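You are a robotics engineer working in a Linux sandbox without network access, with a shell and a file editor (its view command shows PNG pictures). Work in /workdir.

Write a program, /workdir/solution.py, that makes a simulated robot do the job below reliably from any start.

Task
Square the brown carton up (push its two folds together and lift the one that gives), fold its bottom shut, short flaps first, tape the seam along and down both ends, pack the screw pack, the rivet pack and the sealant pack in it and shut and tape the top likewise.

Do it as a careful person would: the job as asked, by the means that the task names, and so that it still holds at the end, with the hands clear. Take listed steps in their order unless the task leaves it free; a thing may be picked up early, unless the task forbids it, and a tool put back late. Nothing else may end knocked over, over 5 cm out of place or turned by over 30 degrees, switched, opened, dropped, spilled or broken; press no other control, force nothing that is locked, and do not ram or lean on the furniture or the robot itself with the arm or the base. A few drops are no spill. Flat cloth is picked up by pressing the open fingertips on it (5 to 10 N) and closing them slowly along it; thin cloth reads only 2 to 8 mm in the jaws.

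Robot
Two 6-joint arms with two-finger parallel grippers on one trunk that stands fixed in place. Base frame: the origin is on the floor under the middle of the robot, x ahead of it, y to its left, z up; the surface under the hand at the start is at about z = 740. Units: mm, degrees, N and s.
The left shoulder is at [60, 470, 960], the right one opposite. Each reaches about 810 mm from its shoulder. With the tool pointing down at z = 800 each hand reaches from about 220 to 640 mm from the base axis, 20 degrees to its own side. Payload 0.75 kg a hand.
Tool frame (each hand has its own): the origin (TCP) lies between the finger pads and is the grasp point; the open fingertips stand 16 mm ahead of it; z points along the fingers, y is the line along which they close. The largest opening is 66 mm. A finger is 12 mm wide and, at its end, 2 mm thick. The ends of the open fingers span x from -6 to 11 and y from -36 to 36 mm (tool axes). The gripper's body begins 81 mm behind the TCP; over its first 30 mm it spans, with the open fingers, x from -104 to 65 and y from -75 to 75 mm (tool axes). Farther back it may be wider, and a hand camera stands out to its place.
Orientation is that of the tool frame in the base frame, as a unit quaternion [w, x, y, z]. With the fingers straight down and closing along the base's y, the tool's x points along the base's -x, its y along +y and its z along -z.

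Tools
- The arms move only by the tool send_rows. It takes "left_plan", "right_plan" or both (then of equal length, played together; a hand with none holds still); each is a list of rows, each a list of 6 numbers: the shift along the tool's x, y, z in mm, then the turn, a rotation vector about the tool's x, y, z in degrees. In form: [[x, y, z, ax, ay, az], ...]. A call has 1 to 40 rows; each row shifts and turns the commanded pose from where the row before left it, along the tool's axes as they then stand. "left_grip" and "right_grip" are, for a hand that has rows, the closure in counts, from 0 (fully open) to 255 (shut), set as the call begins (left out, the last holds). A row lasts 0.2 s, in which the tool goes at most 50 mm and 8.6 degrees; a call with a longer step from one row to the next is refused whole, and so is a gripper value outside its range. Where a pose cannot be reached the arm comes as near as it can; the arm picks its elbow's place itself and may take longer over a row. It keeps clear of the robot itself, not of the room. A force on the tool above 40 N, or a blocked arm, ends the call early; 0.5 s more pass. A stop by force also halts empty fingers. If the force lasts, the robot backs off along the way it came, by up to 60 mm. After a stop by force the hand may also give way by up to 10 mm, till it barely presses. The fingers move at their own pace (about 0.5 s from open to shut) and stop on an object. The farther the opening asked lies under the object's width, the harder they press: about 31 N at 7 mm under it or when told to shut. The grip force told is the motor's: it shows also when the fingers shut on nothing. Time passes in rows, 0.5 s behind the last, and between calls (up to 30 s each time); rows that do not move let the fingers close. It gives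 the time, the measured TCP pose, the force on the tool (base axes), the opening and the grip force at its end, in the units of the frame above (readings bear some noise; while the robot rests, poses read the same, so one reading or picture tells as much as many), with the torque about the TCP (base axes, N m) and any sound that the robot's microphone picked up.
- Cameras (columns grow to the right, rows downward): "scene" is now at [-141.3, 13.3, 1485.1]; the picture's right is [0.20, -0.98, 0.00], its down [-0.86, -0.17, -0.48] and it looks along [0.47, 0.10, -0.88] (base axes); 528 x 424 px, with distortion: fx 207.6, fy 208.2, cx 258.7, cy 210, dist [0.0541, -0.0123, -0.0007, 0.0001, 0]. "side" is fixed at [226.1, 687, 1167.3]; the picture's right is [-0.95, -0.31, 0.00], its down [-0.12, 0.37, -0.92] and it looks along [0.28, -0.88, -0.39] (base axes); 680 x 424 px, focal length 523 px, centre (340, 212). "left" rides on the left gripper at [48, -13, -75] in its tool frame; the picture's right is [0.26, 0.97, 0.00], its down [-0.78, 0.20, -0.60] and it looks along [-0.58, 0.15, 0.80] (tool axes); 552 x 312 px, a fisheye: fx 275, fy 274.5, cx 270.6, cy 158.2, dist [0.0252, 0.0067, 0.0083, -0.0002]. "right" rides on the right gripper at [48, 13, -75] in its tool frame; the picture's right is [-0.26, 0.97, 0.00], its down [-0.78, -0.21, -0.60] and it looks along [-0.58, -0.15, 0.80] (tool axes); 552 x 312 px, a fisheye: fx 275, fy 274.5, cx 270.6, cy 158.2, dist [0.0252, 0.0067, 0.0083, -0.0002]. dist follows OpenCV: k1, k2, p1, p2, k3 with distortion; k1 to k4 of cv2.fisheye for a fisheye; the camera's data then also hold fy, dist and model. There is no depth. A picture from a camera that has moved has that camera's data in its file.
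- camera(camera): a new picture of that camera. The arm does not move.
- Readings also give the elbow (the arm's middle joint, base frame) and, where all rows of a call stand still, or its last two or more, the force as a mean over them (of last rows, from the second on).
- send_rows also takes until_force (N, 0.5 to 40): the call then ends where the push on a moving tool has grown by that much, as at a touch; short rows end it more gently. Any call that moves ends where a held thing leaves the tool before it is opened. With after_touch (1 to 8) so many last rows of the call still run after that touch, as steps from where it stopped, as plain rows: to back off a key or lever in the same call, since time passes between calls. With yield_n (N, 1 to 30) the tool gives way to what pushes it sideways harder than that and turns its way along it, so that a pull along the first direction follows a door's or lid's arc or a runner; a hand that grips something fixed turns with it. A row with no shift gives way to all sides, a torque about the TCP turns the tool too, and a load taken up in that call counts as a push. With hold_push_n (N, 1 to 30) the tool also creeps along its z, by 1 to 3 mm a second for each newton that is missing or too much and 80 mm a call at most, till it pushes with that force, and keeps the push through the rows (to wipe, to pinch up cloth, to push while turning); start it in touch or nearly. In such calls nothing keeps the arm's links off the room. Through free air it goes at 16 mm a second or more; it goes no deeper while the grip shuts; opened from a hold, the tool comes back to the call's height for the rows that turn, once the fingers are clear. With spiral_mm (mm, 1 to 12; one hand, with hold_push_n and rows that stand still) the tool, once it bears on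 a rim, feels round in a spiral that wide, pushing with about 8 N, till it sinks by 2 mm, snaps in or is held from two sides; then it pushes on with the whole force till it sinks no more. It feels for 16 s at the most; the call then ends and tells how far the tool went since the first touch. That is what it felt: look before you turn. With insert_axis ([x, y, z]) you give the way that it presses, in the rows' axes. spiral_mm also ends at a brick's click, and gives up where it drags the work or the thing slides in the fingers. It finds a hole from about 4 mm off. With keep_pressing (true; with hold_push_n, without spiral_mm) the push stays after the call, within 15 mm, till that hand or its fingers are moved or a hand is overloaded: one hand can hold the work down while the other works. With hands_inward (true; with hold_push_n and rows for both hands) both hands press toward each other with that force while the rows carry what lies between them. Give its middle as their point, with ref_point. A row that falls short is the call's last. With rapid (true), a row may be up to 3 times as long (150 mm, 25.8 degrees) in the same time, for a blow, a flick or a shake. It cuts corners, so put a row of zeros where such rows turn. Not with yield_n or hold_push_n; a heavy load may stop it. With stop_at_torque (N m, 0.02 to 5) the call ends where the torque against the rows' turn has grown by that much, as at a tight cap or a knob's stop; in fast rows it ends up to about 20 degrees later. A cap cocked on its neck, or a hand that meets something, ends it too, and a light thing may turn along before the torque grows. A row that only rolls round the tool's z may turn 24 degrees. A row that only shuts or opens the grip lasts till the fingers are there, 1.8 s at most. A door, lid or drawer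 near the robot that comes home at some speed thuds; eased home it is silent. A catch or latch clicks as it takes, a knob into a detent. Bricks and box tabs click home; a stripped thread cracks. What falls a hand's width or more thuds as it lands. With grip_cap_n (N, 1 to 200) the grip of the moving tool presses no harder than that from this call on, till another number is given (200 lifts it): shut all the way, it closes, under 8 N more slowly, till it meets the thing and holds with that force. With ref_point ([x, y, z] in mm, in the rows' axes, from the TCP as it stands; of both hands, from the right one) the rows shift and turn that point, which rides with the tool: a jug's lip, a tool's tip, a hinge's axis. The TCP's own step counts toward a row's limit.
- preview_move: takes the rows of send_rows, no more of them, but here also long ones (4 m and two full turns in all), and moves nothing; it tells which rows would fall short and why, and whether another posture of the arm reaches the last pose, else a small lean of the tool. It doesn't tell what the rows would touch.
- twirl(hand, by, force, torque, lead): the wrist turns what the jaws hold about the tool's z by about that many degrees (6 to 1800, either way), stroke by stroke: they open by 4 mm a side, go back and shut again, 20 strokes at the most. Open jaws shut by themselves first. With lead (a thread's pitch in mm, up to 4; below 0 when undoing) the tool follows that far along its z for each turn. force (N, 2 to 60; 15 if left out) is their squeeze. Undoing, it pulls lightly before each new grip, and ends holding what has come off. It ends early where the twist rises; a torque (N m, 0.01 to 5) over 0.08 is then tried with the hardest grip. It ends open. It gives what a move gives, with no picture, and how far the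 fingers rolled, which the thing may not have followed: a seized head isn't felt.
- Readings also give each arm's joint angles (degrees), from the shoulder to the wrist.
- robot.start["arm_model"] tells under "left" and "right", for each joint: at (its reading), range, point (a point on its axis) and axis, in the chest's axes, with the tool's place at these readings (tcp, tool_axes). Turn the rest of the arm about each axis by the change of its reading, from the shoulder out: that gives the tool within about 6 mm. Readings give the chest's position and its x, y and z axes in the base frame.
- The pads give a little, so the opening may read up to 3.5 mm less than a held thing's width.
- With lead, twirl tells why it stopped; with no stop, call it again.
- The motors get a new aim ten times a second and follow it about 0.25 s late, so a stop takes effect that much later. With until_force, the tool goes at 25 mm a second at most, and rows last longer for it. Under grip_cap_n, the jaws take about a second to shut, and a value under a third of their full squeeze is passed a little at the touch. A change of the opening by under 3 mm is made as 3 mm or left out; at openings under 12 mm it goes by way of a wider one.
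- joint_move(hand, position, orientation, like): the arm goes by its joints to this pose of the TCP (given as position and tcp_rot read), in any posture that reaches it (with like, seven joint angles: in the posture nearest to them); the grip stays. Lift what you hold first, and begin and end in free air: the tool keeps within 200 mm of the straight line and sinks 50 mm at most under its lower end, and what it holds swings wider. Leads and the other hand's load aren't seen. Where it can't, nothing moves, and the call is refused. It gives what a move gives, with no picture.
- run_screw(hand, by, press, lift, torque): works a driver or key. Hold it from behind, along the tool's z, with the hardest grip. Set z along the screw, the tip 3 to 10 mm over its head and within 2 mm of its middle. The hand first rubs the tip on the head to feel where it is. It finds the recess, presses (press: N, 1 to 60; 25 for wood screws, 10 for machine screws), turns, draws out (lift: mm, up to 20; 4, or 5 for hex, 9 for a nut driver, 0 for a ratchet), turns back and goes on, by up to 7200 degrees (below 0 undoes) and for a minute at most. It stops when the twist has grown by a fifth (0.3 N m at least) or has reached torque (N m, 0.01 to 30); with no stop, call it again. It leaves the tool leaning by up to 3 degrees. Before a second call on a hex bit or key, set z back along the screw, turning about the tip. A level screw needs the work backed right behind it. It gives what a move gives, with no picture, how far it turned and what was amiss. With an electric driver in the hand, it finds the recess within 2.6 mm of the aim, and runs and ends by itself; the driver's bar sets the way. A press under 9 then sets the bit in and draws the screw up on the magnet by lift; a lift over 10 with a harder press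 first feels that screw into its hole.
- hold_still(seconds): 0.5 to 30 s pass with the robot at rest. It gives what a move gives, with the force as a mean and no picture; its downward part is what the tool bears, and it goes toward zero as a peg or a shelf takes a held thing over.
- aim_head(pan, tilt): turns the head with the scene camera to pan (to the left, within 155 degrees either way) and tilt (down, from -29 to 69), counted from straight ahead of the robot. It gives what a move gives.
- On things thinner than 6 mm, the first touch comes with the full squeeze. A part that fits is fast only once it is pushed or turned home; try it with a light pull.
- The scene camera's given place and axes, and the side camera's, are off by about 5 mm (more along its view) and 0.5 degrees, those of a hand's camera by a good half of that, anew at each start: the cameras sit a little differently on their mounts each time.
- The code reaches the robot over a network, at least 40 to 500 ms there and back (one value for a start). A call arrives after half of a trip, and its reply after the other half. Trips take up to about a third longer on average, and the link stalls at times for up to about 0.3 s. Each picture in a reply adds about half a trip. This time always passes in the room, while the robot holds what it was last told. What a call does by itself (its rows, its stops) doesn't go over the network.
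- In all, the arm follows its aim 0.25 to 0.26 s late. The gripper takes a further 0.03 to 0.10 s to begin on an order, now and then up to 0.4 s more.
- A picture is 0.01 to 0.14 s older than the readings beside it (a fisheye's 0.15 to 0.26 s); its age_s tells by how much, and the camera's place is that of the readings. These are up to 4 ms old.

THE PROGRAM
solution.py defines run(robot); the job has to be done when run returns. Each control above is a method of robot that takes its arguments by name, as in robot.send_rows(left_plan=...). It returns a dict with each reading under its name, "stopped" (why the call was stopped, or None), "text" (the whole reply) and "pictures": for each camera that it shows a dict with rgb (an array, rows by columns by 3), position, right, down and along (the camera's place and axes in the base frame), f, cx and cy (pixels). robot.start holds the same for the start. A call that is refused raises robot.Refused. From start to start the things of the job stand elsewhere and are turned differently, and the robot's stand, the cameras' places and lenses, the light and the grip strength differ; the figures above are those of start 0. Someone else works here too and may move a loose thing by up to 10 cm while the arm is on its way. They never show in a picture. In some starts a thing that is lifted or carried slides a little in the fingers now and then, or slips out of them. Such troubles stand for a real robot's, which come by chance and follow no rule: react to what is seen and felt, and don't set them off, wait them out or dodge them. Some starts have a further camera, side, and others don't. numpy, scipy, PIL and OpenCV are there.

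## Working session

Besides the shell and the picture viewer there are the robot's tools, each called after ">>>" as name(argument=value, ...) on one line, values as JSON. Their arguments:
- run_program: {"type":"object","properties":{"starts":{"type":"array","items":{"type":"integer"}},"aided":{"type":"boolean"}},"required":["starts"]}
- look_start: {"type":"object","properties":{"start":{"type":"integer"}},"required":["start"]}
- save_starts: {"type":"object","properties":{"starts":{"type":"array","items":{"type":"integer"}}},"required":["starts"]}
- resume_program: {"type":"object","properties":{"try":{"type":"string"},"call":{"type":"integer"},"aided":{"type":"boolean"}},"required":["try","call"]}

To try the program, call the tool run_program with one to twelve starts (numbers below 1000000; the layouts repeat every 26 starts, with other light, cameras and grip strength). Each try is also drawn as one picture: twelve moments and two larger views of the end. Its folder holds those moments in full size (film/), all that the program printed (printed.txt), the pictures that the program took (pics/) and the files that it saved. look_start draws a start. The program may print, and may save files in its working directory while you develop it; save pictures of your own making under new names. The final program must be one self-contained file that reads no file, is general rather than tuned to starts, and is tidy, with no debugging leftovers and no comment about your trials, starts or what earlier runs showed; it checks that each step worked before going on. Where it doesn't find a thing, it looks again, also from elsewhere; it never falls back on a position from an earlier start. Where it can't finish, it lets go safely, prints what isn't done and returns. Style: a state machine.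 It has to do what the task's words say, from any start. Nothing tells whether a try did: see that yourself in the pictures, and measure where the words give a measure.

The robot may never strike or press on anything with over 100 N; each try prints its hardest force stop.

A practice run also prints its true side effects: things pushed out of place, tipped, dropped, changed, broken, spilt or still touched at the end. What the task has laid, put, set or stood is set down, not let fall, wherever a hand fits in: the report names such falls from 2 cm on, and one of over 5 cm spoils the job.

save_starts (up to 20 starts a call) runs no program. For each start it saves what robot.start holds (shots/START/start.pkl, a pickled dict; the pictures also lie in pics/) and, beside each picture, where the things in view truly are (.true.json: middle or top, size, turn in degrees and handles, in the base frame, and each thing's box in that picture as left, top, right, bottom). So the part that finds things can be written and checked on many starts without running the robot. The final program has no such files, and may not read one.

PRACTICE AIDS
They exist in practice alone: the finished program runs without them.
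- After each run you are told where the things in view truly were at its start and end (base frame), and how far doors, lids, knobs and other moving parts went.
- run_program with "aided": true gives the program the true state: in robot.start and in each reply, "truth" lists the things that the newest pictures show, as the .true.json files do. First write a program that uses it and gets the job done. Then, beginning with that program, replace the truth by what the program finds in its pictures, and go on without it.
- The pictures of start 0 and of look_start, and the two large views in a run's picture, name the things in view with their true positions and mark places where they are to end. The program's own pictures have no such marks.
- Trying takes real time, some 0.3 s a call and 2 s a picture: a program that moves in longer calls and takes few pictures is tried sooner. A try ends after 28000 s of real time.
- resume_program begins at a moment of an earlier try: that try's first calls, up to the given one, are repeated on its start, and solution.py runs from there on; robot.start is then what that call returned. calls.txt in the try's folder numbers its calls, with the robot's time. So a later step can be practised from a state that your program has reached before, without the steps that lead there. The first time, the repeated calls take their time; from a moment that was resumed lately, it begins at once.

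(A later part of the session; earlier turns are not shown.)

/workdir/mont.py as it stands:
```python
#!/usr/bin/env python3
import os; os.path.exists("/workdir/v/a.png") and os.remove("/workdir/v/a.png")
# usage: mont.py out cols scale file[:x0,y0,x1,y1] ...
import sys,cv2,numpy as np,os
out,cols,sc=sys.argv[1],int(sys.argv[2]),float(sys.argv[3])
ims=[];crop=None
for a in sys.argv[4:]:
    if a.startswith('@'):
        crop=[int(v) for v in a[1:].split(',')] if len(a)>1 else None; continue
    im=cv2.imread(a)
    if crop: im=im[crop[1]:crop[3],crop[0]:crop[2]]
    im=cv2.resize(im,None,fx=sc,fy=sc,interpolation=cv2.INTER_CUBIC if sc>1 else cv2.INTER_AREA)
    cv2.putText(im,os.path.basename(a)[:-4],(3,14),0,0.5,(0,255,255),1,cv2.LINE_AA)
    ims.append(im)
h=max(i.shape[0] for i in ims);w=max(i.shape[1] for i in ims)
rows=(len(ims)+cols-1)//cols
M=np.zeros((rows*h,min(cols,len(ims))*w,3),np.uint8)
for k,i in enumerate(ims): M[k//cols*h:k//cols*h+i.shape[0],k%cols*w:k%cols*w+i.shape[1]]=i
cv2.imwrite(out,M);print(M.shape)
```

```bash
cd /workdir && cat src/senses.py; cat lg.sh; cat whole.py; cat exp/aid.py
```

```text
# ---------------------------------------------------------------- knowing where things are

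GAZE = dict(pan=-20, tilt=50)
BENCH_MIDDLE, GUN_AREA = on_bench(450, -200, 0), on_bench(440, -580, 0) + 29 * Z
PACK_AREAS = [*[(on_bench(x, y, 0), 110) for y in (60, 250, -130, -320) for x in (380, 550)], (Pose((60, 0, TABLE)), 130)]


def in_clear_view(pixels):
    """Which pixels of a hand camera's picture lie beside the fingers."""
    u, v = pixels[..., 0], pixels[..., 1]
    return (np.abs(u - 275) < 265) & (v > 8) & (v < 304) & ((v < 80) | (np.abs(u - 272) < 60 + 0.2 * v))


def facing(hand, eye, target, roll, nod):
    """Tool pose from which the hand's camera, at `eye`, sees a target some degrees above the middle of its picture."""
    tool = Pose(eye, axes(target - eye, x=turn(Z, roll) @ X)) @ MOUNT[hand].inv()
    return tool.about(eye, tool.R[:, 1], -nod)


class Senses:
    def __init__(self, robot):
        self.robot = robot
        self.arms = Arms(robot)
        self.mount, self.scene_error, self.calibrated = dict(MOUNT), np.zeros(6), False
        self.flat, self.carton, self.seat, self.things = None, None, None, {}

    def look(self, camera):
        if camera != "scene":
            self.arms.read(self.robot.hold_still(seconds=0.5))
        arms, view = self.arms, View(self.robot.camera(camera=camera)["pictures"][camera])
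        if camera == "scene":
            view.pose = nudge(view.pose, self.scene_error)
            view.hide(ball for h in HANDS for ball in arm_balls(h, arms.joints(h), arms.width[h]))
        else:
            view.pose = arms.at(camera) @ self.mount[camera]
            view.hidden[:] = ~in_clear_view(np.dstack(np.indices(view.hidden.shape)[::-1]))
        return view

    def park(self, *hands):
        self.arms.go(42, **{h: PARK for h in hands})
        self.arms.settle(*hands)

    def look_from(self, hand, eye, target):
        """A picture from a parked hand, which takes its camera as near to `eye` as it can and goes back."""
        for short, nod in itertools.product(range(0, 700, 30), (12, 0)):
            tools = [facing(hand, eye + short * unit((SHOULDER[hand] - eye) * (1, 1, 0)), target, roll, nod) for roll in range(0, 360, 10)]
            options = [q for tool in tools if (q := self.arms.solve(hand, tool, PARK, margin=8)) is not None and q[4] > 15]
            if options:
                self.arms.go(42, grip={hand: OPEN}, **{hand: min(options, key=lambda q: np.abs(q - PARK).sum())})
                view = self.look(hand)
                self.park(hand)
                return view
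        return self.look(hand)

    def views(self, place):
        """Pictures of a place, for as long as more are asked for: from the head, with the head turned to it, and from the hands."""
        yield self.look("scene")
        self.robot.aim_head(pan=heading(place.p + 140 * X), tilt=58)
        view = self.look("scene")
        self.robot.aim_head(**GAZE)
        yield view
        for hand in HANDS:
            if self.arms.parked(hand):
                yield self.look_from(hand, vec(*place.p[:2], 1090), place.p)

    def see_flat(self):
        for view in self.views(BENCH_MIDDLE):
            self.flat = search_flat(view)
            if self.flat:
                return self.flat
        raise Trouble("the flat carton is not to be seen")

    def see(self, *names):
        """Finds packs or the gun, wherever they lie."""
        areas, missing = ((GUN_AREA, 200),) if GUN in names else PACK_AREAS, list(names)
        for view in self.views(areas[0][0]):
            for name in list(missing):
                pose, share = max((find_thing(view, name, *area, range(-90, 90, 12)) for area in areas), key=lambda found: found[1])
                if share > 0.6:
                    self.things[name] = pose
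                    missing.remove(name)
            if not missing:
                return
        raise Trouble(f"the {missing[0]} is not to be seen")

    def see_closely(self, name, hand):
        """The pose of a thing that has to lie still under the hand that is about to take it."""
        view, last = self.look(hand), self.things[name]
        pose, share = max((find_thing(view, name, last, reach, range(-12, 13, 6)) for reach in (0, 40)), key=lambda found: found[1])
        check(share > 0.38 and np.linalg.norm(pose.p - last.p) < 25, f"the {name} is no longer where it was")
        return pose

    def see_seat(self):
        """How the gun sits in the right hand: its droop, and how far it has slid along and across its handle."""
        view, tool = self.look("right"), self.arms.at("right")
        red = ramp(view.red - view.yellow, 0.08, 0.25) * ramp(view.light, 0.15, 0.25)

        def covered(seat):
            gun = tool @ Pose(seat[3] * Y, turn(Z, seat[4])) @ holding_gun(Pose(), *seat[:3]).inv()
            return red[silhouette(view, coloured_parts(GUN, gun)) > 0]

        def misfit(seat):
            return (0.45 - covered(seat)).sum() + 60 * ((seat[1:] / (8, 5, 3, 3)) ** 2).sum()

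        seat = min((vec(droop, along, 0, 0, 0) for droop in range(-40, 66, 4) for along in range(0, 41, 8)), key=misfit)
        seat = minimize(misfit, seat, method="Nelder-Mead", options=dict(initial_simplex=seat + 4 * np.eye(6, 5), xatol=0.1, fatol=3)).x
        log("      seat", seat, covered(seat).mean())
        if covered(seat).mean() < 0.6:
            raise Trouble("the tape gun is not in the hand")
        self.seat = seat[:3]
        return self.seat

    def see_carton(self, corners=(0,), **expected):
        """Finds the carton, which has to have the shape that is expected of it."""
        guess = self.carton.but(**expected)
        for view in self.views(guess.place):
            for reach, yaws in ((40, (-4, 0, 4)), (130, range(-24, 25, 6))):
                carton, share = find_carton(view, guess, reach, yaws, corners)
                if share > 0.62 and abs(carton.corner - guess.corner) < max(corners) + 12:
                    self.carton = carton
                    return carton
        raise Trouble("the carton is not as it should be")

    def see_contents(self):
        """The packs that lie in the open carton."""
        place = self.see_carton().place
        view = self.look_from("right", place.p + 340 * Z, place.p)
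        inside = lambda image: view.ground_map(image.astype(np.float32) * (1 - view.hidden), place + 38 * Z, (116, 80), 2)
        white = (np.abs(view.brown) < 0.25) & (view.light > 1.4 * np.median(inside(view.light)))
        colours = {"screw pack": view.brown < -0.15, "rivet pack": view.yellow - 1.5 * view.red > 0.35, "sealant pack": white}
        log("      contents", *[int(4 * inside(c).sum()) for c in colours.values()])
        return [name for name, colour in colours.items() if inside(colour).sum() > 0.48 * PACKS[name][0] * PACKS[name][1]]

    def see_tape(self, hand):
        """Whether tape runs from the middle of the seam and down the end wall on a hand's side: it is browner than card, or it glares."""
        top, s = self.carton.top(), OWN_SIDE[hand]
        view = self.look_from(hand, top @ (s * 240, 0, 100), top @ (s * 105, 0, -15))

        def gain(image, places):
            pixels = view.project(top @ [[(s * x, y, z) for y in range(-75, 76, 5)] for x, z in places])
            values, card = sample(image, pixels), (sample(view.brown, pixels) > 0.11) & (np.abs(np.arange(-75, 76, 5)) > 40)
            return np.median(values[:, 11:20], axis=1) / np.median(np.r_[1, values[card]])

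        seam, wall = [(x, 2 * BOARD) for x in (5, 35, 70, 100)], [(END + 2, z) for z in (-10, -20, -30)]
        log("      tape", ints(100 * gain(view.brown, seam)), ints(100 * gain(view.light, seam)), ints(100 * gain(view.brown, wall)))
        return np.maximum(gain(view.brown, seam), gain(view.light, seam)).min() > 1.08 and gain(view.brown, wall).min() > 1.25

    def recognise(self, shapes, reach, yaws):
        """Of (changes, meaning) finds the changes to the carton that explain its picture best, and tells their meaning."""
        for view in self.views(self.carton.place):
            found = [(*find_carton(view, self.carton.but(**changes), reach, yaws, (-6, 6)), meaning) for changes, meaning in shapes]
            carton, share, meaning = max(found, key=lambda entry: support(view, entry[0]) * (1 + entry[1]))
            log("      recognise", *[f"{str(getattr(m, '__name__', m))[:8]}:{support(view, c):.0f}/{s:.2f}" for c, s, m in found])
            if share > 0.62:
                self.carton = carton
                return meaning
        raise Trouble("the carton cannot be made out")

    def viewpoints(self, hand):
        """Joint angles from which a hand's camera sees the flat carton, each as unlike the ones before as can be."""
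        view, middle = View(self.robot.start["pictures"][hand]), self.flat @ FLAT_MIDDLE
        found, random = [], np.random.default_rng(0)
        for *eye, roll, nod in random.uniform((220, -560, 1020, 0, 4), (520, 160, 1180, 360, 18), (1500, 5)):
            tool = facing(hand, vec(*eye), middle, roll, nod)
            q = self.arms.solve(hand, tool, PARK, margin=12)
            if q is None or q[4] < 25 or abs(q[3]) > 70 or abs(q[5]) > 120 or tool.p[0] > 520:
                continue
            view.pose = tool @ MOUNT[hand]
            seen = in_clear_view(view.project(self.flat @ FLAT_TOP.points)).mean()
            found.append((np.linalg.norm(middle - eye) / 600 - seen, q))
        found, chosen = [q for _, q in sorted(found, key=lambda f: f[0])[:60]], []
        while found and len(chosen) < 9:
            chosen.append(max(found, key=lambda q: min((np.abs((q - c) * (2, 1, 1, 1, 1, 0.5)).sum() for c in chosen), default=0)))
        return sorted(chosen[:6], key=lambda q: q[5]) + chosen[6:]

    def calibrate(self):
        """Learns the arms' and cameras' errors from pictures of the flat carton, which has to lie still meanwhile."""
        flat = self.see_flat()
        fit = Calibration(self.look("scene"), flat)
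        for hand in HANDS:
            for q in self.viewpoints(hand):
                self.arms.move(step=45, **{hand: q})
                fit.add(hand, self.arms.joints(hand), self.look(hand))
                if fit.count(hand) == 6:
                    break
            self.park(hand)
        log(np.array(fit.solve()), fit.zero, fit.flat.p)
        if np.linalg.norm(self.see_flat().p - flat.p) > 8 or min(map(fit.count, HANDS)) < 3:
            raise Trouble("the pictures of the flat carton do not agree")
        self.arms.zero, self.mount, self.scene_error, self.calibrated = fit.zero, fit.mount, fit.scene_error, True
#!/bin/bash
# lg.sh RUN from-pattern [to-pattern]: part of a run's log
sed -n "/$2/,/${3:-^NEVER}/p" $(ls -d /workdir/runs/$1*/ | tail -1)log.txt | sed 's/ *\[gun[^]]*t0\]//; s/^  */ /; s/== checkpoint/==/' | grep -v "^ truth@[0-9]*:$" | cut -c1-${W:-200}
import sys; sys.path.insert(0,'/workdir/exp')
from aid import *
def run(robot):
    j=begin(robot)
    play(j,'survey')
# truth-backed seeing and a runner with checkpoints
from geo import *
import dev, traceback
def fake(j): return j.robot.r.__class__.__name__=='Fake'
def truth_carton(S,old=None,off=-3*X):
    t=S['brown carton']; f=vec(*t['centre'])+off
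    th=next((S[k]['now'] for k in('left wall','right wall') if k in S),180-S['back wall']['now'] if 'back wall' in S else 90)
    ang=lambda names:[S[n+' flap']['now'] if n+' flap' in S else (old.upper[k] if old else 0) for k,n in enumerate(names)]
    if t['tilt']<20: return Carton(on_bench(*f[:2],t['yaw'])@Pose((85*cosd(th),0,0)),1,th,old.upper if old else [0]*4)
    yaw=wrap(t['yaw']+80,180)-80; P=on_bench(*f[:2],yaw); half=vec(85*cosd(th),85*sind(th)+1.8,0)
    if abs(wrap(t['yaw']-yaw))<90 and f[2]>830: return Carton(P@Pose(half),0,th,ang(['left bottom','right bottom','front bottom','back bottom']),0)
    return Carton(P@Pose(half*(1,-1,1)),0,180-th,ang(['left top','right top','back top','front top']),90)
def offset(j): return getattr(j,'off',-3*X)
_fc=dev.find_carton; _ft=dev.find_thing; SHARES=[]
def _w(f):
    def g(*a,**k): r=f(*a,**k); SHARES.append(round(r[1],2)); return r
    return g
dev.find_carton=_w(_fc); dev.find_thing=_w(_ft)
def shares(): o=' '.join(map(str,SHARES)); SHARES.clear(); return o
_see_carton=Job.see_carton
def see_carton(j,*a,**k):
    c=j.carton.but(**k)
    if fake(j): j.carton=c; return c
    try: n=_see_carton(j,*a,**k)
    finally: tell(j)
    d=c.place.inv()@n.place; o=f'      carton {ints(n.place.p[:2])} y{yaw_of(n.place):.0f} c{n.corner:.0f} moved {ints([*d.p[:2],yaw_of(d)])} fit {shares()}'
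    if 'brown carton' in j.robot.seen:
        T=truth_carton(j.robot.seen,c,offset(j)); e=T.place.inv()@n.place; o+=f' err {ints([*e.p[:2],yaw_of(e),n.corner-T.corner])}'
    log(o); return n
Job.see_carton=see_carton
def report(j,n):
    t=j.robot.seen.get(n if n!=GUN else 'red tape gun'); P=j.things[n]
    return f' {n[:3]} {ints([*P.p,yaw_of(P)])}'+(f' err {ints([*(P.p-t["centre"]-offset(j))[:2],wrap(yaw_of(P)-t["yaw"]-90*(n!=GUN),180)])}' if t else '')
_see=Job.see
def see(j,*names):
    if fake(j):
        for n in names: j.things.setdefault(n,on_bench(443,-568,16)+29*Z if n==GUN else Pose(RESTS[list(PACKS).index(n)]))
        return
    try: _see(j,*names)
    finally: log('     ',*[report(j,n) for n in names if n in j.things],'fit',shares())
Job.see=see
_closely=Job.see_closely
def see_closely(j,n,h):
    if fake(j): return j.things[n]
    P=j.things[n]
    try: r=j.things[n]=_closely(j,n,h)
    finally: log('      close',report(j,n),'moved',ints((j.things[n].p-P.p)[:2]),'fit',shares()); j.things[n]=P
    return r
Job.see_closely=see_closely
_see_flat=Job.see_flat
def see_flat(j):
    if fake(j): j.flat=FLAT_PLACE if hasattr(j,'_f') else j.flat; j._f=1; return j.flat
    r=_see_flat(j); tell(j); return r
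Job.see_flat=see_flat
def resettle(j): j.arms.unsettled=set(HANDS); j.arms.friction={h:FRICTION for h in HANDS}; j.park(*HANDS)
def play(j,first,last=None,most=2):
    s=getattr(j,first); N=[]
    while s:
        n=s.__name__; N.append(n)
        if N.count(n)>(most if n in('recover','shut_again') else 9): log('!! gave up'); j.give_up(); break
        log('--',n)
        try: s=s()
        except Exception as e:
            log('  ',*[l.strip().split('line ')[-1] for l in traceback.format_exc().split('\n') if 'src/' in l][:4]); log('!!',traceback.format_exc().split('\n')[-2]); fake(j) and print('!! FAILED',traceback.format_exc()[-300:]); peek(j,'scene','side')
            if fake(j) or not isinstance(e,(Trouble,j.robot.Refused)): break
            s=j.recover
        mark(j,'after '+n)
        if n==last: break
    if not s: log('!! DONE')
PANEL=[s+p for s in 'LRNF' for p in ('wall','up','low')]
def near(hand,T,w,carton,lim=8,skip=()):
    o=[]; B=carton.panels()
    for n,c in hand_parts(hand,w).items():
        p=T@cloud(c,9)
        o+=[f'{n}/{k}:{d:.0f}' for k,b in zip(PANEL,B) if (d:=b.distance(p))<lim and f'{n[:3]}/{k}' not in skip]
    return ' '.join(o)
_take=Job.take
def take(j,*a,**k):
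    if fake(j): j.robot.r.least=20
    r=_take(j,*a,**k)
    if fake(j): j.robot.r.least=3
    return r
Job.take=take
def inspect(j):
    "close pictures of both end walls"
    T=j.carton.pose()
    for h in HANDS:
        s=OWN_SIDE[h]
        j.arms.go(42,grip={h:OPEN},**{h:aim_cam(j,h,T@(s*260,0,110),T@(s*110,0,20),nod=10)}); j.robot.camera(camera=h)
        j.arms.go(42,**{h:PARK})

_seat=Job.see_seat
def see_seat(j):
    if fake(j): j.seat=np.zeros(3); return j.seat
    r=_seat(j); t=j.robot.seen.get('red tape gun')
    if t: ax=j.arms.at('right').R.T@(vec(*t['centre'])-t['handles'][0]); log(f"      true droop {np.degrees(np.arctan2(ax[2],ax[0])):.0f}")
    return r
Job.see_seat=see_seat

dev.inspect=inspect
_rec=Job.recognise
def recognise(j,shapes,*a):
    if fake(j): return shapes[0][1]
    try: return _rec(j,shapes,*a)
    finally: shares(); tell(j)
Job.recognise=recognise
def among(robot,*cases):
    "resumes the case (run, call, first[, last]) whose time fits"
    def clock(c): return next(float(l.split()[1]) for l in open(glob.glob(f'/workdir/runs/{c[0]}*/calls.txt')[0]) if l.split()[0]==str(c[1]))
    c=cases[0] if robot.__class__.__name__=='Fake' else min(cases,key=lambda c:abs(clock(c)-robot.start['clock']))
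    log('case',c); j=begin(robot,c[:2]); play(j,*c[2:]); return j
_tape=Job.see_tape
Job.see_tape=lambda j,h: _tape(j,h) or fake(j)
_contents=Job.see_contents
def see_contents(j):
    r=_contents(j); return [n for n in PACKS if n not in j.unpacked[1:]] if fake(j) else r
Job.see_contents=see_contents
```

```bash
cd /workdir && for s in 33 28; do grep -n "^after\|^!!\|tips" runs/095_start$s/log.txt | cut -c1-170 | head -40; done
```

```text
179:      tips [-69 -75 14] [17 10 9]
181:!! dev.Trouble: the long flaps have not gone down
223:!! dev.Trouble: the carton is not as it should be
244:!! dev.Trouble: the right hand cannot get to [ 606. -211. 1024.]
247:!! gave up
200:      tips [-77 -70 25] [3 15 9]
202:!! dev.Trouble: the long flaps have not gone down
244:!! dev.Trouble: the carton is not as it should be
266:!! dev.Trouble: the right hand cannot get to [ 619. -216. 1024.]
269:!! gave up
```

```bash
cd /workdir && sed -n 158,247p runs/095_start33/log.txt | sed 's/ *\[gun[^]]*t0\]//; s/^  */ /' | cut -c1-190; ls runs/095_start33/*.png | tail -12
```

```text
#169 t372 L[291 -117 939] e[2 -1 2] a1 F[1 -1 7] w47 R[510 -225 931] e[-4 1 -1] a0 F[1 0 6] w48
#170 t377 L[302 -114 940] e[4 0 -1] a1 F[-2 4 4] w17 R[506 -224 944] e[-3 3 7] a0 F[4 1 9] w16
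#171 t379 L[307 -115 942] e[5 -2 6] a4 F[-1 -4 9] w3 R[501 -226 940] e[-4 2 6] a1 F[1 5 19] w4
 truth@172: Kbf=42 [carton 321 -200 879 y-73 t90] fbf=44 lbf=92 lw=90 rbf=101 rw=90
#173 t381 R[506 -229 947] e[-2 -2 4] a0 F[-6 -1 -1] w3
#174 t382 R[506 -228 947] e[-2 -1 5] a0 F[-4 -1 0] w16
#175 t384 R[499 -299 986] e[-2 0 -1] a0 F[2 0 -2] w16
#176 t387 R[496 -167 1008] e[-3 0 4] a0 F[-8 -3 -2] w0
#177 t391 L[296 -114 943] e[1 1 1] a1 F[3 -6 4] w3 R[438 -188 944] e[-4 -1 0] a1 F[1 0 15] w0
#178 t392 L[299 -110 941] e[0 4 -5] a2 F[-3 6 -1] w3
#179 t393 L[300 -113 946] e[1 1 0] a0 F[-1 2 0] w16
#180 t396 L[307 -42 991] e[1 0 0] a0 F[4 -5 -2] w16
#181 t398 L[317 -107 1012] e[2 1 5] a1 F[-3 8 -2] w66
#182 t402 L[333 -108 954] e[-39 -20 7] a4 F[-7 -5 20] w66
== checkpoint 183 after fold_long
-- keep_shut
#184 t408 R[371 -470 1176] e[-3 0 1] a0 F[4 1 3] w0
#189 t414 R[410 -169 1002] e[-5 4 0] a0 F[-6 -5 -2] w66
#192 t419 R[373 -472 1174] e[-1 -2 -1] a0 F[4 1 4] w66
 truth@192:
 carton [424 -163] y-76 c90 moved [2 23 -6] fit 0.48 0.39 0.55 0.36 0.65
 tips [-69 -75 14] [17 10 9]
 304, in keep_shut
!! dev.Trouble: the long flaps have not gone down
 truth@194: Kbf=53 Ktf=9 [carton 339 -185 875 y-76 t90] fbf=25 ftf=-11 lbf=90 lw=88 rbf=89 rw=88
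== checkpoint 195 after keep_shut
-- recover
#196 t422 L[365 -89 943] e[-7 -2 -5] a1 F[-1 -2 2] w66 R[372 -472 1173] e[-2 -2 -1] a0 F[4 0 3] w66
#197 t424 L[357 -45 1046] e[1 0 2] a0 F[1 0 -2] w66
#198 t428 L[373 471 1174] e[-1 1 -1] a0 F[4 0 3] w66
 recognise fold_lon:4545/0.67 fold_lon:4935/0.75 fold_lon:4866/0.68 fold_lon:4873/0.80 shut_aga:4805/0.77
 truth@199: Kbf=53 [carton 357 -172 876 y-78 t90] fbf=25 rbf=89 rw=88
== checkpoint 200 after recover
-- fold_long
 truth@201: Kbf=53 [carton 357 -172 876 y-78 t90] fbf=25 rbf=89 rw=88
 carton [440 -150] y-77 c88 moved [0 0 0] fit 0.84 err [-7 2 1 0]
#202 t437 L[397 33 942] e[-1 0 2] a0 F[1 0 2] w66 R[479 -336 936] e[-3 1 1] a0 F[0 0 3] w66
#203 t441 L[409 -18 906] e[0 -2 0] a0 F[-4 10 -1] w66 R[466 -285 894] e[-5 3 -7] a1 F[4 -8 -3] w66
#204 t444 L[350 -12 899] e[-3 0 -1] a0 F[3 -5 -3] w66 R[444 -306 897] e[-4 1 2] a0 F[-5 0 2] w66
#205 t446 L[340 24 978] e[-2 3 -2] a0 F[3 -6 -2] w66 R[457 -338 974] e[-2 2 0] a0 F[0 0 -4] w66
#206 t452 L[372 472 1177] e[-2 2 3] a1 F[0 -1 -3] w66 R[371 -470 1178] e[-3 0 3] a0 F[0 0 -3] w66
 truth@207: Kbf=53 [carton 356 -172 876 y-70 t90] fbf=25 rbf=89 rw=88
 carton [436 -139] y-70 c88 moved [-7 40 2] fit 0.81 err [-6 3 0 0]
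#208 t459 L[306 -38 981] e[0 0 4] a1 F[-1 6 0] w48 R[565 -243 970] e[-3 1 -3] a0 F[13 2 -1] w48
#209 t462 L[326 -87 939] e[2 0 3] a1 F[0 -1 6] w48 R[551 -196 945] e[1 -1 13] a2 F[1 0 13] w48
#210 t467 L[329 -86 942] e[-3 -1 2] a1 F[-5 4 3] w16 R[546 -197 951] e[2 -1 14] a2 F[6 0 10] w15
#211 t469 L[331 -85 938] e[-5 -2 2] a2 F[-5 6 4] w2 R[542 -199 946] e[1 -2 12] a1 F[6 0 8] w0
 truth@212: Kbf=68 [carton 346 -175 876 y-72 t90] fbf=48 lbf=88 lw=90 rbf=88 rw=90
#213 t471 R[543 -201 948] e[0 -4 6] a1 F[-6 -2 0] w0
#214 t472 R[545 -200 952] e[2 -3 10] a1 F[-4 -1 1] w16
#215 t474 R[533 -267 984] e[-4 1 -3] a0 F[7 2 -1] w16
#216 t477 R[531 -134 1008] e[-3 2 4] a1 F[-10 -5 -2] w0
#217 t481 L[329 -85 945] e[-1 1 3] a0 F[3 -6 6] w2 R[472 -158 944] e[-6 0 0] a1 F[2 0 15] w0
#218 t483 L[332 -82 944] e[-1 3 -2] a2 F[-4 8 -2] w2
#219 t484 L[333 -85 947] e[0 0 1] a1 F[-3 4 0] w16
#220 t486 L[340 -12 990] e[0 1 0] a0 F[4 -6 -2] w16
#221 t488 L[351 -79 1014] e[1 -1 7] a1 F[0 3 0] w66
#222 t493 L[365 -81 956] e[-41 -23 8] a4 F[-9 -6 20] w66
== checkpoint 223 after fold_long
-- keep_shut
#224 t498 R[371 -470 1177] e[-3 0 3] a0 F[4 0 4] w0
#229 t505 R[449 -151 1007] e[1 -4 6] a1 F[-5 -4 0] w66
#232 t509 R[369 -473 1176] e[-5 -3 1] a0 F[4 0 3] w66
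 truth@232:
 300, in keep_shut 122, in see_carton
!! dev.Trouble: the carton is not as it should be
 truth@234: Kbf=53 Ktf=9 [carton 373 -159 875 y-74 t90] fbf=23 ftf=-12 lbf=90 lw=88 rbf=89 rw=88
== checkpoint 235 after keep_shut
-- recover
#236 t513 L[397 -60 943] e[-9 -2 -5] a1 F[-3 0 3] w66 R[368 -474 1175] e[-5 -4 0] a0 F[3 0 2] w66
#237 t515 L[390 -14 1045] e[0 0 2] a0 F[0 -1 -3] w66
#238 t519 L[371 474 1176] e[-3 4 1] a0 F[4 0 3] w66
 recognise shut_aga:4665/0.64 check_se:4575/0.58
 truth@239: [carton 393 -144 876 y-75 t90] fbf=23 rbf=89 rw=88
== checkpoint 240 after recover
-- shut_again
 truth@241: [carton 393 -144 876 y-75 t90] fbf=23 rbf=89 rw=88
 carton [475 -120] y-74 c88 moved [0 0 0] fit 0.65 err [-5 1 1 0]
#242 t527 L[423 64 941] e[0 2 2] a0 F[1 0 3] w66 R[528 -307 939] e[1 -4 4] a1 F[-8 0 -2] w66
#243 t531 L[438 12 907] e[1 -1 1] a0 F[-6 11 -1] w66 R[507 -253 894] e[-6 3 -7] a1 F[3 -8 -3] w66
#244 t536 L[350 -12 900] e[-2 0 0] a0 F[3 -5 -3] w66 R[445 -307 899] e[-4 0 4] a0 F[-6 0 1] w66
#245 t538 L[341 23 980] e[-1 2 0] a0 F[3 -4 -1] w66 R[458 -340 976] e[-1 0 1] a0 F[0 1 -4] w66
#246 t543 L[374 471 1180] e[0 1 5] a1 F[1 0 -3] w66 R[372 -471 1177] e[-2 -1 2] a0 F[1 0 -3] w66
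 truth@247: [carton 398 -156 876 y-73 t90] fbf=23 rbf=88 rw=89
 carton [479 -126] y-71 c88 moved [-6 85 1] fit 0.68 err [-6 2 2 -1]
 327, in shut_again 89, in posture
!! dev.Trouble: the right hand cannot get to [ 606. -211. 1024.]
 truth@249: [carton 398 -156 876 y-73 t90] fbf=23 rbf=88 rw=89
== checkpoint 250 after shut_again
!! gave up
runs/095_start33/p207_scene.png
runs/095_start33/p212_side.png
runs/095_start33/p225_scene.png
runs/095_start33/p227_scene.png
runs/095_start33/p231_right.png
runs/095_start33/p233_scene.png
runs/095_start33/p234_side.png
runs/095_start33/p239_scene.png
runs/095_start33/p241_scene.png
runs/095_start33/p247_scene.png
runs/095_start33/p248_scene.png
runs/095_start33/p249_side.png
```

```bash
cd /workdir && ls runs/095_start33/ | grep -E "p19[0-9]|p18[0-9]" | grep png; ./mont.py v/a.png 2 1.3 runs/095_start33/p194_side.png runs/095_start33/p191_right.png
```

```text
p185_scene.png
p187_scene.png
p191_right.png
p193_scene.png
p194_side.png
p199_scene.png
(551, 1768, 3)
```

View /workdir/v/a.png

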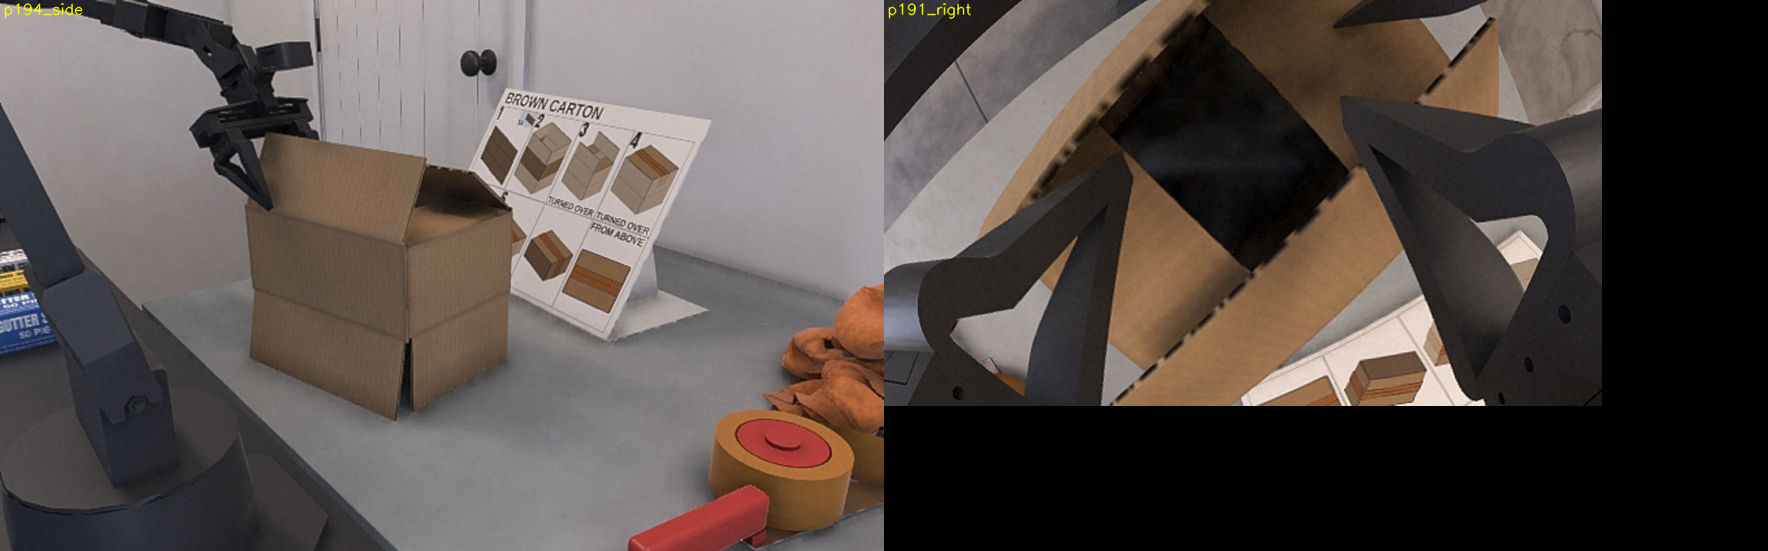

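```bash
cd /workdir && W=170 ./lg.sh 094_start48 "after fold_right" | head -40; echo ------; for s in 221 48 26; do echo "== $s"; grep -n -B7 -m1 "^!!" runs/095_start$s/log.txt | sed 's/ *\[gun[^]]*t0\]//; s/  */ /g' | cut -c1-260; done
```

```text
== 181 after fold_right
-- fold_long
 truth@182: [carton 320 -194 876 y-69 t90] lbf=45 lw=87 rbf=51 rw=87
 carton [403 -164] y-69 c89 moved [-1 1 0] fit 0.92 err [-1 5 0 2]
#183 t350 L[274 -65 980] e[2 0 3] a0 F[-2 5 1] w47 R[538 -267 970] e[2 1 -2] a0 F[8 1 0] w47
#184 t353 L[294 -115 940] e[3 -2 4] a1 F[1 -1 6] w47 R[519 -220 933] e[2 -1 1] a0 F[0 0 4] w47
#186 t358 L[304 -110 945] e[5 2 4] a1 F[-2 3 5] w16 R[512 -218 939] e[0 2 2] a1 F[4 2 8] w16 stopped in row 14 (left hand): the held thing left the tool
#187 t360 L[312 -109 944] e[9 1 7] a3 F[0 -2 8] w4 R[508 -220 937] e[-1 1 3] a2 F[0 3 16] w5
 truth@188: Kbf=41 [carton 327 -196 877 y-73 t90] fbf=42 lbf=88 lw=91 rbf=96 rw=91
#189 t361 R[512 -222 946] e[1 -2 4] a0 F[-7 -2 -2] w3
#190 t362 R[512 -222 947] e[1 -1 5] a0 F[-3 1 0] w16
#191 t364 R[506 -291 986] e[1 1 -1] a1 F[1 1 -3] w16
#192 t366 R[524 -213 1002] e[1 4 -2] a1 F[9 3 0] w0
#193 t370 L[281 -117 943] e[-15 -5 1] a1 F[-3 -2 7] w4 R[473 -237 951] e[6 1 7] a2 F[9 4 16] w0
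#194 t372 L[282 -115 944] e[-18 -4 -2] a2 F[-7 5 0] w5
#195 t373 L[287 -116 949] e[-13 -5 3] a2 F[-4 4 2] w16
#196 t375 L[308 -38 989] e[2 1 -2] a0 F[3 -5 -1] w16
#197 t377 L[319 -102 1011] e[2 3 4] a0 F[-4 9 -2] w66
#198 t381 L[354 -93 949] e[-18 -10 1] a2 F[-3 -4 19] w66
== 199 after fold_long
-- keep_shut
#200 t386 R[374 -469 1177] e[0 1 2] a0 F[4 2 3] w0
 truth@201: Kbf=24 [carton 292 -182 877 y-88 t90] fbf=90 lbf=90 lw=88 rbf=90 rw=88
 carton [378 -181] y-90 c90 moved [7 -29 -21] fit 0.68 err [-1 3 -2 2]
 height 10.058447421036362
== 202 after keep_shut
------
== 221
83-== checkpoint 111 after clear_bench
84--- shift_flat
85- truth@112: [carton 387 -268 742 y-107 t0]
86-[ 83.5 158.2 0. ] 27.38248291496683
87-#113 t211 R[374 -341 823] e[-1 1 0] a0 F[1 0 2] w0
88-#114 t214 R[373 -342 771] e[0 0 0] a0 F[0 0 0] w0 stopped in row 9 (right hand): passed its limit at 43 N 
89- 157, in shift_flat 175, in go 18, in check
90:!! dev.Trouble: an arm was stopped on its way
== 48
90- truth@113: [carton 435 -110 742 y-79 t0]
91-[-2.1 -2.4 0. ] -0.9463819044784714
92-== checkpoint 114 after shift_flat
93--- square
94-#115 t207 L[404 38 827] e[-4 -1 1] a0 F[1 0 2] w4 R[494 -416 833] e[2 -1 2] a1 F[0 0 2] w45
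95-#116 t209 L[404 36 764] e[0 0 0] a0 F[3 -4 -5] w4 R[500 -406 806] e[0 0 0] a0 F[-2 -1 1] w45 stopped in row 5 (right hand): passed its limit at 45 N 
96- 178, in square 175, in go 18, in check
97:!! dev.Trouble: an arm was stopped on its way
== 26
80-== checkpoint 106 after clear_bench
81--- shift_flat
82- truth@107: [carton 480 -120 742 y-119 t0]
83-[22.9 2.3 0. ] 38.58309407263704
84-#108 t197 R[360 -336 822] e[-1 -3 0] a1 F[2 0 2] w0
85-#109 t199 R[365 -335 766] e[0 0 0] a0 F[4 1 0] w0 stopped in row 10 (right hand): passed its limit at 40 N 
86- 157, in shift_flat 175, in go 18, in check
87:!! dev.Trouble: an arm was stopped on its way
```

```bash
cd /workdir && ls runs/095_start221/*side.png runs/095_start48/*side.png runs/095_start26/*side.png | tr '\n' ' '; grep -h "passed its limit" runs/095*/log.txt | sed 's/  */ /g' | cut -c1-200; grep -c "passed its limit" runs/09[0-4]*/log.txt | grep -v ":0"
```

```text
runs/095_start221/p116_side.png runs/095_start221/p130_side.png runs/095_start221/p144_side.png runs/095_start26/p111_side.png runs/095_start48/p118_side.png runs/095_start48/p137_side.png runs/095_start48/p156_side.png #114 t214 R[373 -342 771] e[0 0 0] a0 F[0 0 0] w0 stopped in row 9 (right hand): passed its limit at 43 N 
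#128 t240 R[378 -340 771] e[0 0 0] a0 F[0 0 6] w1 stopped in row 9 (right hand): passed its limit at 50 N 
#142 t266 R[374 -341 771] e[0 0 0] a0 F[-2 -1 0] w0 stopped in row 9 (right hand): passed its limit at 48 N 
#109 t199 R[365 -335 766] e[0 0 0] a0 F[4 1 0] w0 stopped in row 10 (right hand): passed its limit at 40 N 
#116 t209 L[404 36 764] e[0 0 0] a0 F[3 -4 -5] w4 R[500 -406 806] e[0 0 0] a0 F[-2 -1 1] w45 stopped in row 5 (right hand): passed its limit at 45 N 
#135 t246 L[408 42 778] e[0 0 0] a0 F[2 -2 -4] w5 R[493 -404 805] e[0 0 0] a0 F[-2 1 2] w45 stopped in row 5 (right hand): passed its limit at 40 N 
#154 t284 L[411 40 765] e[0 0 0] a0 F[0 -1 -3] w5 R[497 -401 806] e[0 0 0] a0 F[-1 0 2] w45 stopped in row 5 (right hand): passed its limit at 43 N 
```

```bash
cd /workdir && ./mont.py v/a.png 3 1.0 runs/095_start221/p116_side.png runs/095_start26/p111_side.png runs/095_start48/p118_side.png; grep -A3 "^-- square" runs/094_start48/log.txt | sed 's/  */ /g' | cut -c1-200
```

```text
(424, 2040, 3)
-- square
#128 t224 L[398 36 829] e[3 -1 4] a0 F[0 0 2] w4 R[507 -412 835] e[3 0 3] a1 F[1 0 2] w45
#129 t226 L[398 34 765] e[2 1 2] a0 F[-2 3 3] w4 R[521 -397 802] e[19 11 33] a5 F[-1 4 29] w44
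#130 t226 L[397 34 759] e[1 1 3] a1 F[-7 10 13] w4 R[503 -403 763] e[0 5 1] a1 F[-2 0 2] w45
```

View /workdir/v/a.png

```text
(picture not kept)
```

```bash
cd /workdir; cat src/view.py src/shapes.py | head -200; ls shots | tr '\n' ' '; ls exp
```

```text
# ---------------------------------------------------------------- cameras

def without_cast(rgb):
    """A picture with its nearly grey parts made grey."""
    tints = (rgb / rgb.mean(2, keepdims=True))[(np.ptp(np.log(rgb), axis=2) < 0.22) & (rgb.mean(2) > 40)]
    return rgb / np.median(tints, axis=0) if len(tints) else rgb


class View:
    """A picture with the camera that took it."""

    def __init__(self, picture):
        self.rgb = np.asarray(picture["rgb"], np.uint8)
        R = np.column_stack([picture["right"], picture["down"], picture["along"]])
        self.pose = Pose(picture["position"], Rotation.from_matrix(R).as_matrix())
        self.focal = vec(picture["f"], picture.get("fy", picture["f"]))
        self.centre = vec(picture["cx"], picture["cy"])
        self.fisheye = picture.get("model") == "fisheye"
        self.dist = np.array(list(picture.get("dist", [])) + [0.0] * 5)[:5]
        self.smooth = without_cast(cv2.GaussianBlur(self.rgb.astype(np.float32), (0, 0), 0.7) + 4)
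        logs = np.log(self.smooth)
        self.red, self.yellow = logs[..., 0] - logs[..., 1], logs[..., 1] - logs[..., 2]
        self.brown, self.off_brown = 0.55 * self.red + 0.83 * self.yellow, 0.83 * self.red - 0.55 * self.yellow
        self.light = self.smooth.max(2) / np.float32(np.percentile(self.smooth, 85))
        self.hues = np.dstack([3 * np.diff(self.smooth), self.smooth.mean(2)]) / self.smooth.mean()
        brownish = ramp(self.brown, 0.66, 0.58) * ramp(np.abs(self.off_brown), 0.08, 0.05) * ramp(self.light, 0.15, 0.25)
        self.card, self.card_in_glare = brownish * ramp(self.brown, 0.21, 0.29), brownish * ramp(self.brown, 0.11, 0.17)
        self.dark = cv2.morphologyEx(((self.light < 0.55) & (self.brown < 0.25)).astype(np.float32), cv2.MORPH_OPEN,
                                     np.ones((5, 5)))
        self.hidden = np.zeros(self.light.shape, np.float32)

    def project(self, points):
        c = (np.asarray(points, float) - self.pose.p) @ self.pose.R
        k = self.dist
        if self.fisheye:
            r = np.maximum(np.hypot(c[..., 0], c[..., 1]), 1e-9)
            t = np.arctan2(r, c[..., 2])
            s = t * (1 + k[0] * t ** 2 + k[1] * t ** 4 + k[2] * t ** 6 + k[3] * t ** 8) / r
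            return c[..., :2] * s[..., None] * self.focal + self.centre
        depth = np.maximum(c[..., 2], 1e-3)
        x, y = c[..., 0] / depth, c[..., 1] / depth
        r2 = np.minimum(x * x + y * y, 4.0)
        s = 1 + k[0] * r2 + k[1] * r2 ** 2 + k[4] * r2 ** 3
        u = x * s + 2 * k[2] * x * y + k[3] * (r2 + 2 * x * x)
        v = y * s + k[2] * (r2 + 2 * y * y) + 2 * k[3] * x * y
        return np.stack([u, v], -1) * self.focal + self.centre

    def scale(self, point):
        """Pixels per millimetre at a point."""
        offset = point - self.pose.p
        return self.focal[0] / (np.linalg.norm(offset) if self.fisheye else max(offset @ self.pose.R[:, 2], 50))

    def hide(self, balls):
        """Marks the pixels that the robot's own parts, given as balls, may hide."""
        for centre, radius in balls:
            cv2.circle(self.hidden, self.project(centre).round().astype(int).tolist(), int(radius * self.scale(centre) + 1), 1, -1)

    def rays(self, pixels):
        pixels = np.asarray(pixels, float)
        K = np.array([[self.focal[0], 0, self.centre[0]], [0, self.focal[1], self.centre[1]], [0, 0, 1]])
        flat = pixels.reshape(-1, 1, 2)
        n = cv2.fisheye.undistortPoints(flat, K, self.dist[:4]) if self.fisheye else cv2.undistortPoints(flat, K, self.dist)
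        d = np.concatenate([n.reshape(-1, 2), np.ones((len(flat), 1))], 1) @ self.pose.R.T
        return (d / np.linalg.norm(d, axis=1, keepdims=True)).reshape(pixels.shape[:-1] + (3,))

    def at_height(self, pixels, z):
        d = self.rays(pixels)
        return self.pose.p + d * ((z - self.pose.p[2]) / d[..., 2])[..., None]

    def ground_map(self, image, pose, half, cell):
        """An image of this view laid out on the x-y plane of a pose: rows along x, columns along y."""
        x, y = np.meshgrid(*(np.arange(-h, h + cell / 2, cell) for h in half), indexing="ij")
        return sample(image, self.project(pose @ np.stack([x, y, 0 * x], -1)))


def sample(image, pixels, outside=0):
    pixels = np.asarray(pixels, np.float32)
    grid = pixels if pixels.ndim == 3 else pixels[None]
    values = cv2.remap(image, grid[..., 0], grid[..., 1], cv2.INTER_LINEAR, borderValue=outside)
    return values if pixels.ndim == 3 else values[0]


def ramp(value, zero, one):
    return np.clip((value - zero) / (one - zero), 0, 1)
# ---------------------------------------------------------------- shapes of things

BENCH, TABLE = 740.0, 833.0             # heights of the work bench and of the robot's own table
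BOARD, FLAP = 3.6, 86.0
END, SIDE, RIM = 121.8, 86.8, 46.8      # from the carton's middle to its end walls, long walls and short flaps' creases
LEFT, RIGHT, NEAR, FAR = range(4)
PACKS = {"screw pack": vec(50, 26, 20), "rivet pack": vec(35, 24, 18), "sealant pack": vec(67.5, 20, 17)}
GUN = "tape gun"
CORNERS = np.array(list(itertools.product((-1, 1), repeat=3)), float)


def on_bench(x, y, yaw):
    return Pose((x, y, BENCH), turn(Z, yaw))


def yaw_of(pose):
    return heading(pose.R[:, 0])


class Block:
    """A box, given by the pose of its middle and its half sizes."""

    def __init__(self, pose, half):
        self.pose, self.half = pose, np.asarray(half, float)

    def corners(self):
        return self.pose @ (CORNERS * self.half)

    def footprint(self):
        """Points all over its middle plane."""
        x, y = np.meshgrid(*(np.linspace(-h, h, 2 + int(h / 10)) for h in self.half[:2]))
        return self.pose @ np.stack([x.ravel(), y.ravel(), 0 * x.ravel()], 1)

    def distance(self, points):
        d = np.abs((points - self.pose.p) @ self.pose.R) - self.half
        return (np.linalg.norm(np.maximum(d, 0), axis=-1) + np.minimum(d.max(-1), 0)).min()


ROBOT_TABLE = Block(Pose((-300, 0, TABLE - 100)), (500, 900, 100))


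def clearance(points, blocks):
    return min((block.distance(points) for block in blocks), default=np.inf)


def pack_block(name, pose):
    return Block(pose + PACKS[name][2] * Z, PACKS[name])


def flat_block(pose):
    return Block(pose @ Pose((86, 0, 10)), (208, 137, 10))


def gun_blocks(pose):
    return [Block(pose @ Pose(middle), half) for middle, half in
            (((37, 9, 0), (50, 52, 29)), ((-85, -18, 0), (70, 12, 29)), ((115, -35, 0), (40, 30, 29)))]


@functools.cache
def hand_points(opening):
    """Points on the surface of a gripper, in its tool frame."""
    g = opening / 2
    parts = [[(16, -2, 10, s * g, s * (g + 2)), (-21, -14, 17, s * (g + 4), s * (g + 16)), (-72, -24, 26, s * (g + 8), s * (g + 36))]
             for s in (-1, 1)]
    parts += [[(-77, -30, 30, -62, 62), (-98, -32, 32, -62, 62)], [(-70, 36, 62, -24, 24), (-95, 36, 65, -24, 24)],
              [(-96, -104, -65, -21, 21), (-136, -110, -36, -21, 21)], [(-98, -36, 22, -25, 25), (-160, -28, 28, -28, 28), (-220, -28, 28, -28, 28)]]
    slices = [np.add(a, f * np.subtract(b, a)) for part in parts for a, b in zip(part, part[1:]) for f in np.linspace(0, 1, 4)]
    return np.array([(x, y, z) for z, x0, x1, y0, y1 in slices for x in np.linspace(x0, x1, 3) for y in np.linspace(y0, y1, 2 + int(abs(y1 - y0) / 40))])


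def arm_balls(hand, q, opening):
    """Centres and radii of balls that cover an arm."""
    elbow, wrist, tool = arm_points(hand, q)
    links = [*np.linspace(SHOULDER[hand] - 110 * Z, SHOULDER[hand], 4), *np.linspace(SHOULDER[hand], elbow, 10), *np.linspace(elbow, wrist, 10), tool.back(150).p]
    return [(p, 50) for p in links] + [(p, 14) for p in tool @ hand_points(round(opening))]


class Carton:
    """The opened carton. Its frame lies amid the walls: x along the long ones, y across them, z toward the `upper` flaps.

    `corner` is the angle between the near and the left wall. Flaps are listed left, right, near, far; 90 is shut."""

    def __init__(self, place, lying=0, corner=90.0, upper=(0, 0, 0, 0), lower=0.0):
        self.place, self.lying, self.corner, self.upper, self.lower = place, lying, corner, np.array(upper, float), lower

    def but(self, **changes):
        return Carton(**{**vars(self), **changes})

    def pose(self):
        if self.lying:
            return self.place @ Pose((0, 0, BOARD + (SIDE - BOARD / 2) * sind(self.corner)), turn(X, 90))
        return self.place + (RIM + BOARD + max(FLAP * cosd(self.lower), BOARD / 2)) * Z

    def top(self):
        return self.pose() + RIM * Z

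    def across(self):
        return vec(cosd(self.corner), sind(self.corner), 0)

    def panels(self):
        """The four walls, each followed by its upper and its lower flap."""
        pose, across, panels = self.pose(), self.across(), []
        for k, (middle, along) in enumerate(((-120 * X, across), (120 * X, -across), (-85 * across, -X), (85 * across, X))):
            out, length, crease = np.cross(Z, along), (85, 120)[k // 2], RIM + BOARD * (k // 2)
            wall = pose @ Pose(middle + out * BOARD / 2, np.column_stack([along, out, Z]))
            panels.append(Block(wall, (length + BOARD / 2, BOARD / 2, crease)))
            for s, angle in ((1, self.upper[k]), (-1, self.lower)):
                flap = wall @ Pose((0, 0, s * crease), turn(X, s * angle)) @ Pose((0, 0, s * FLAP / 2))
                panels.append(Block(flap, (length - 3, BOARD / 2, FLAP / 2)))
        return panels
0 1 10 101 11 12 127 13 14 15 153 16 17 179 18 19 2 20 21 22 23 24 25 3 4 49 5 6 7 75 8 9 __pycache__
aid.py
arms_old.py
cal.pkl
calfit.py
calmodel.py
calmodel2.py
carry1.py
colstat.py
dev.py
evalcarton.py
evalclose.py
evalcrease.py
evaltape.py
fing.py
flip1.py
fold1.py
fold2.py
fold3.py
fold4.py
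fold5.py
geo.py
gunlib.py
lib.py
packreach.py
rect.py
region.py
shirt.py
sq_test.py
standup.py
stiff.py
stiff2.py
t_cal.py
t_carton.py
t_held.py
t_held2.py
t_things.py
t_track.py
tape1.py
tape2.py
```

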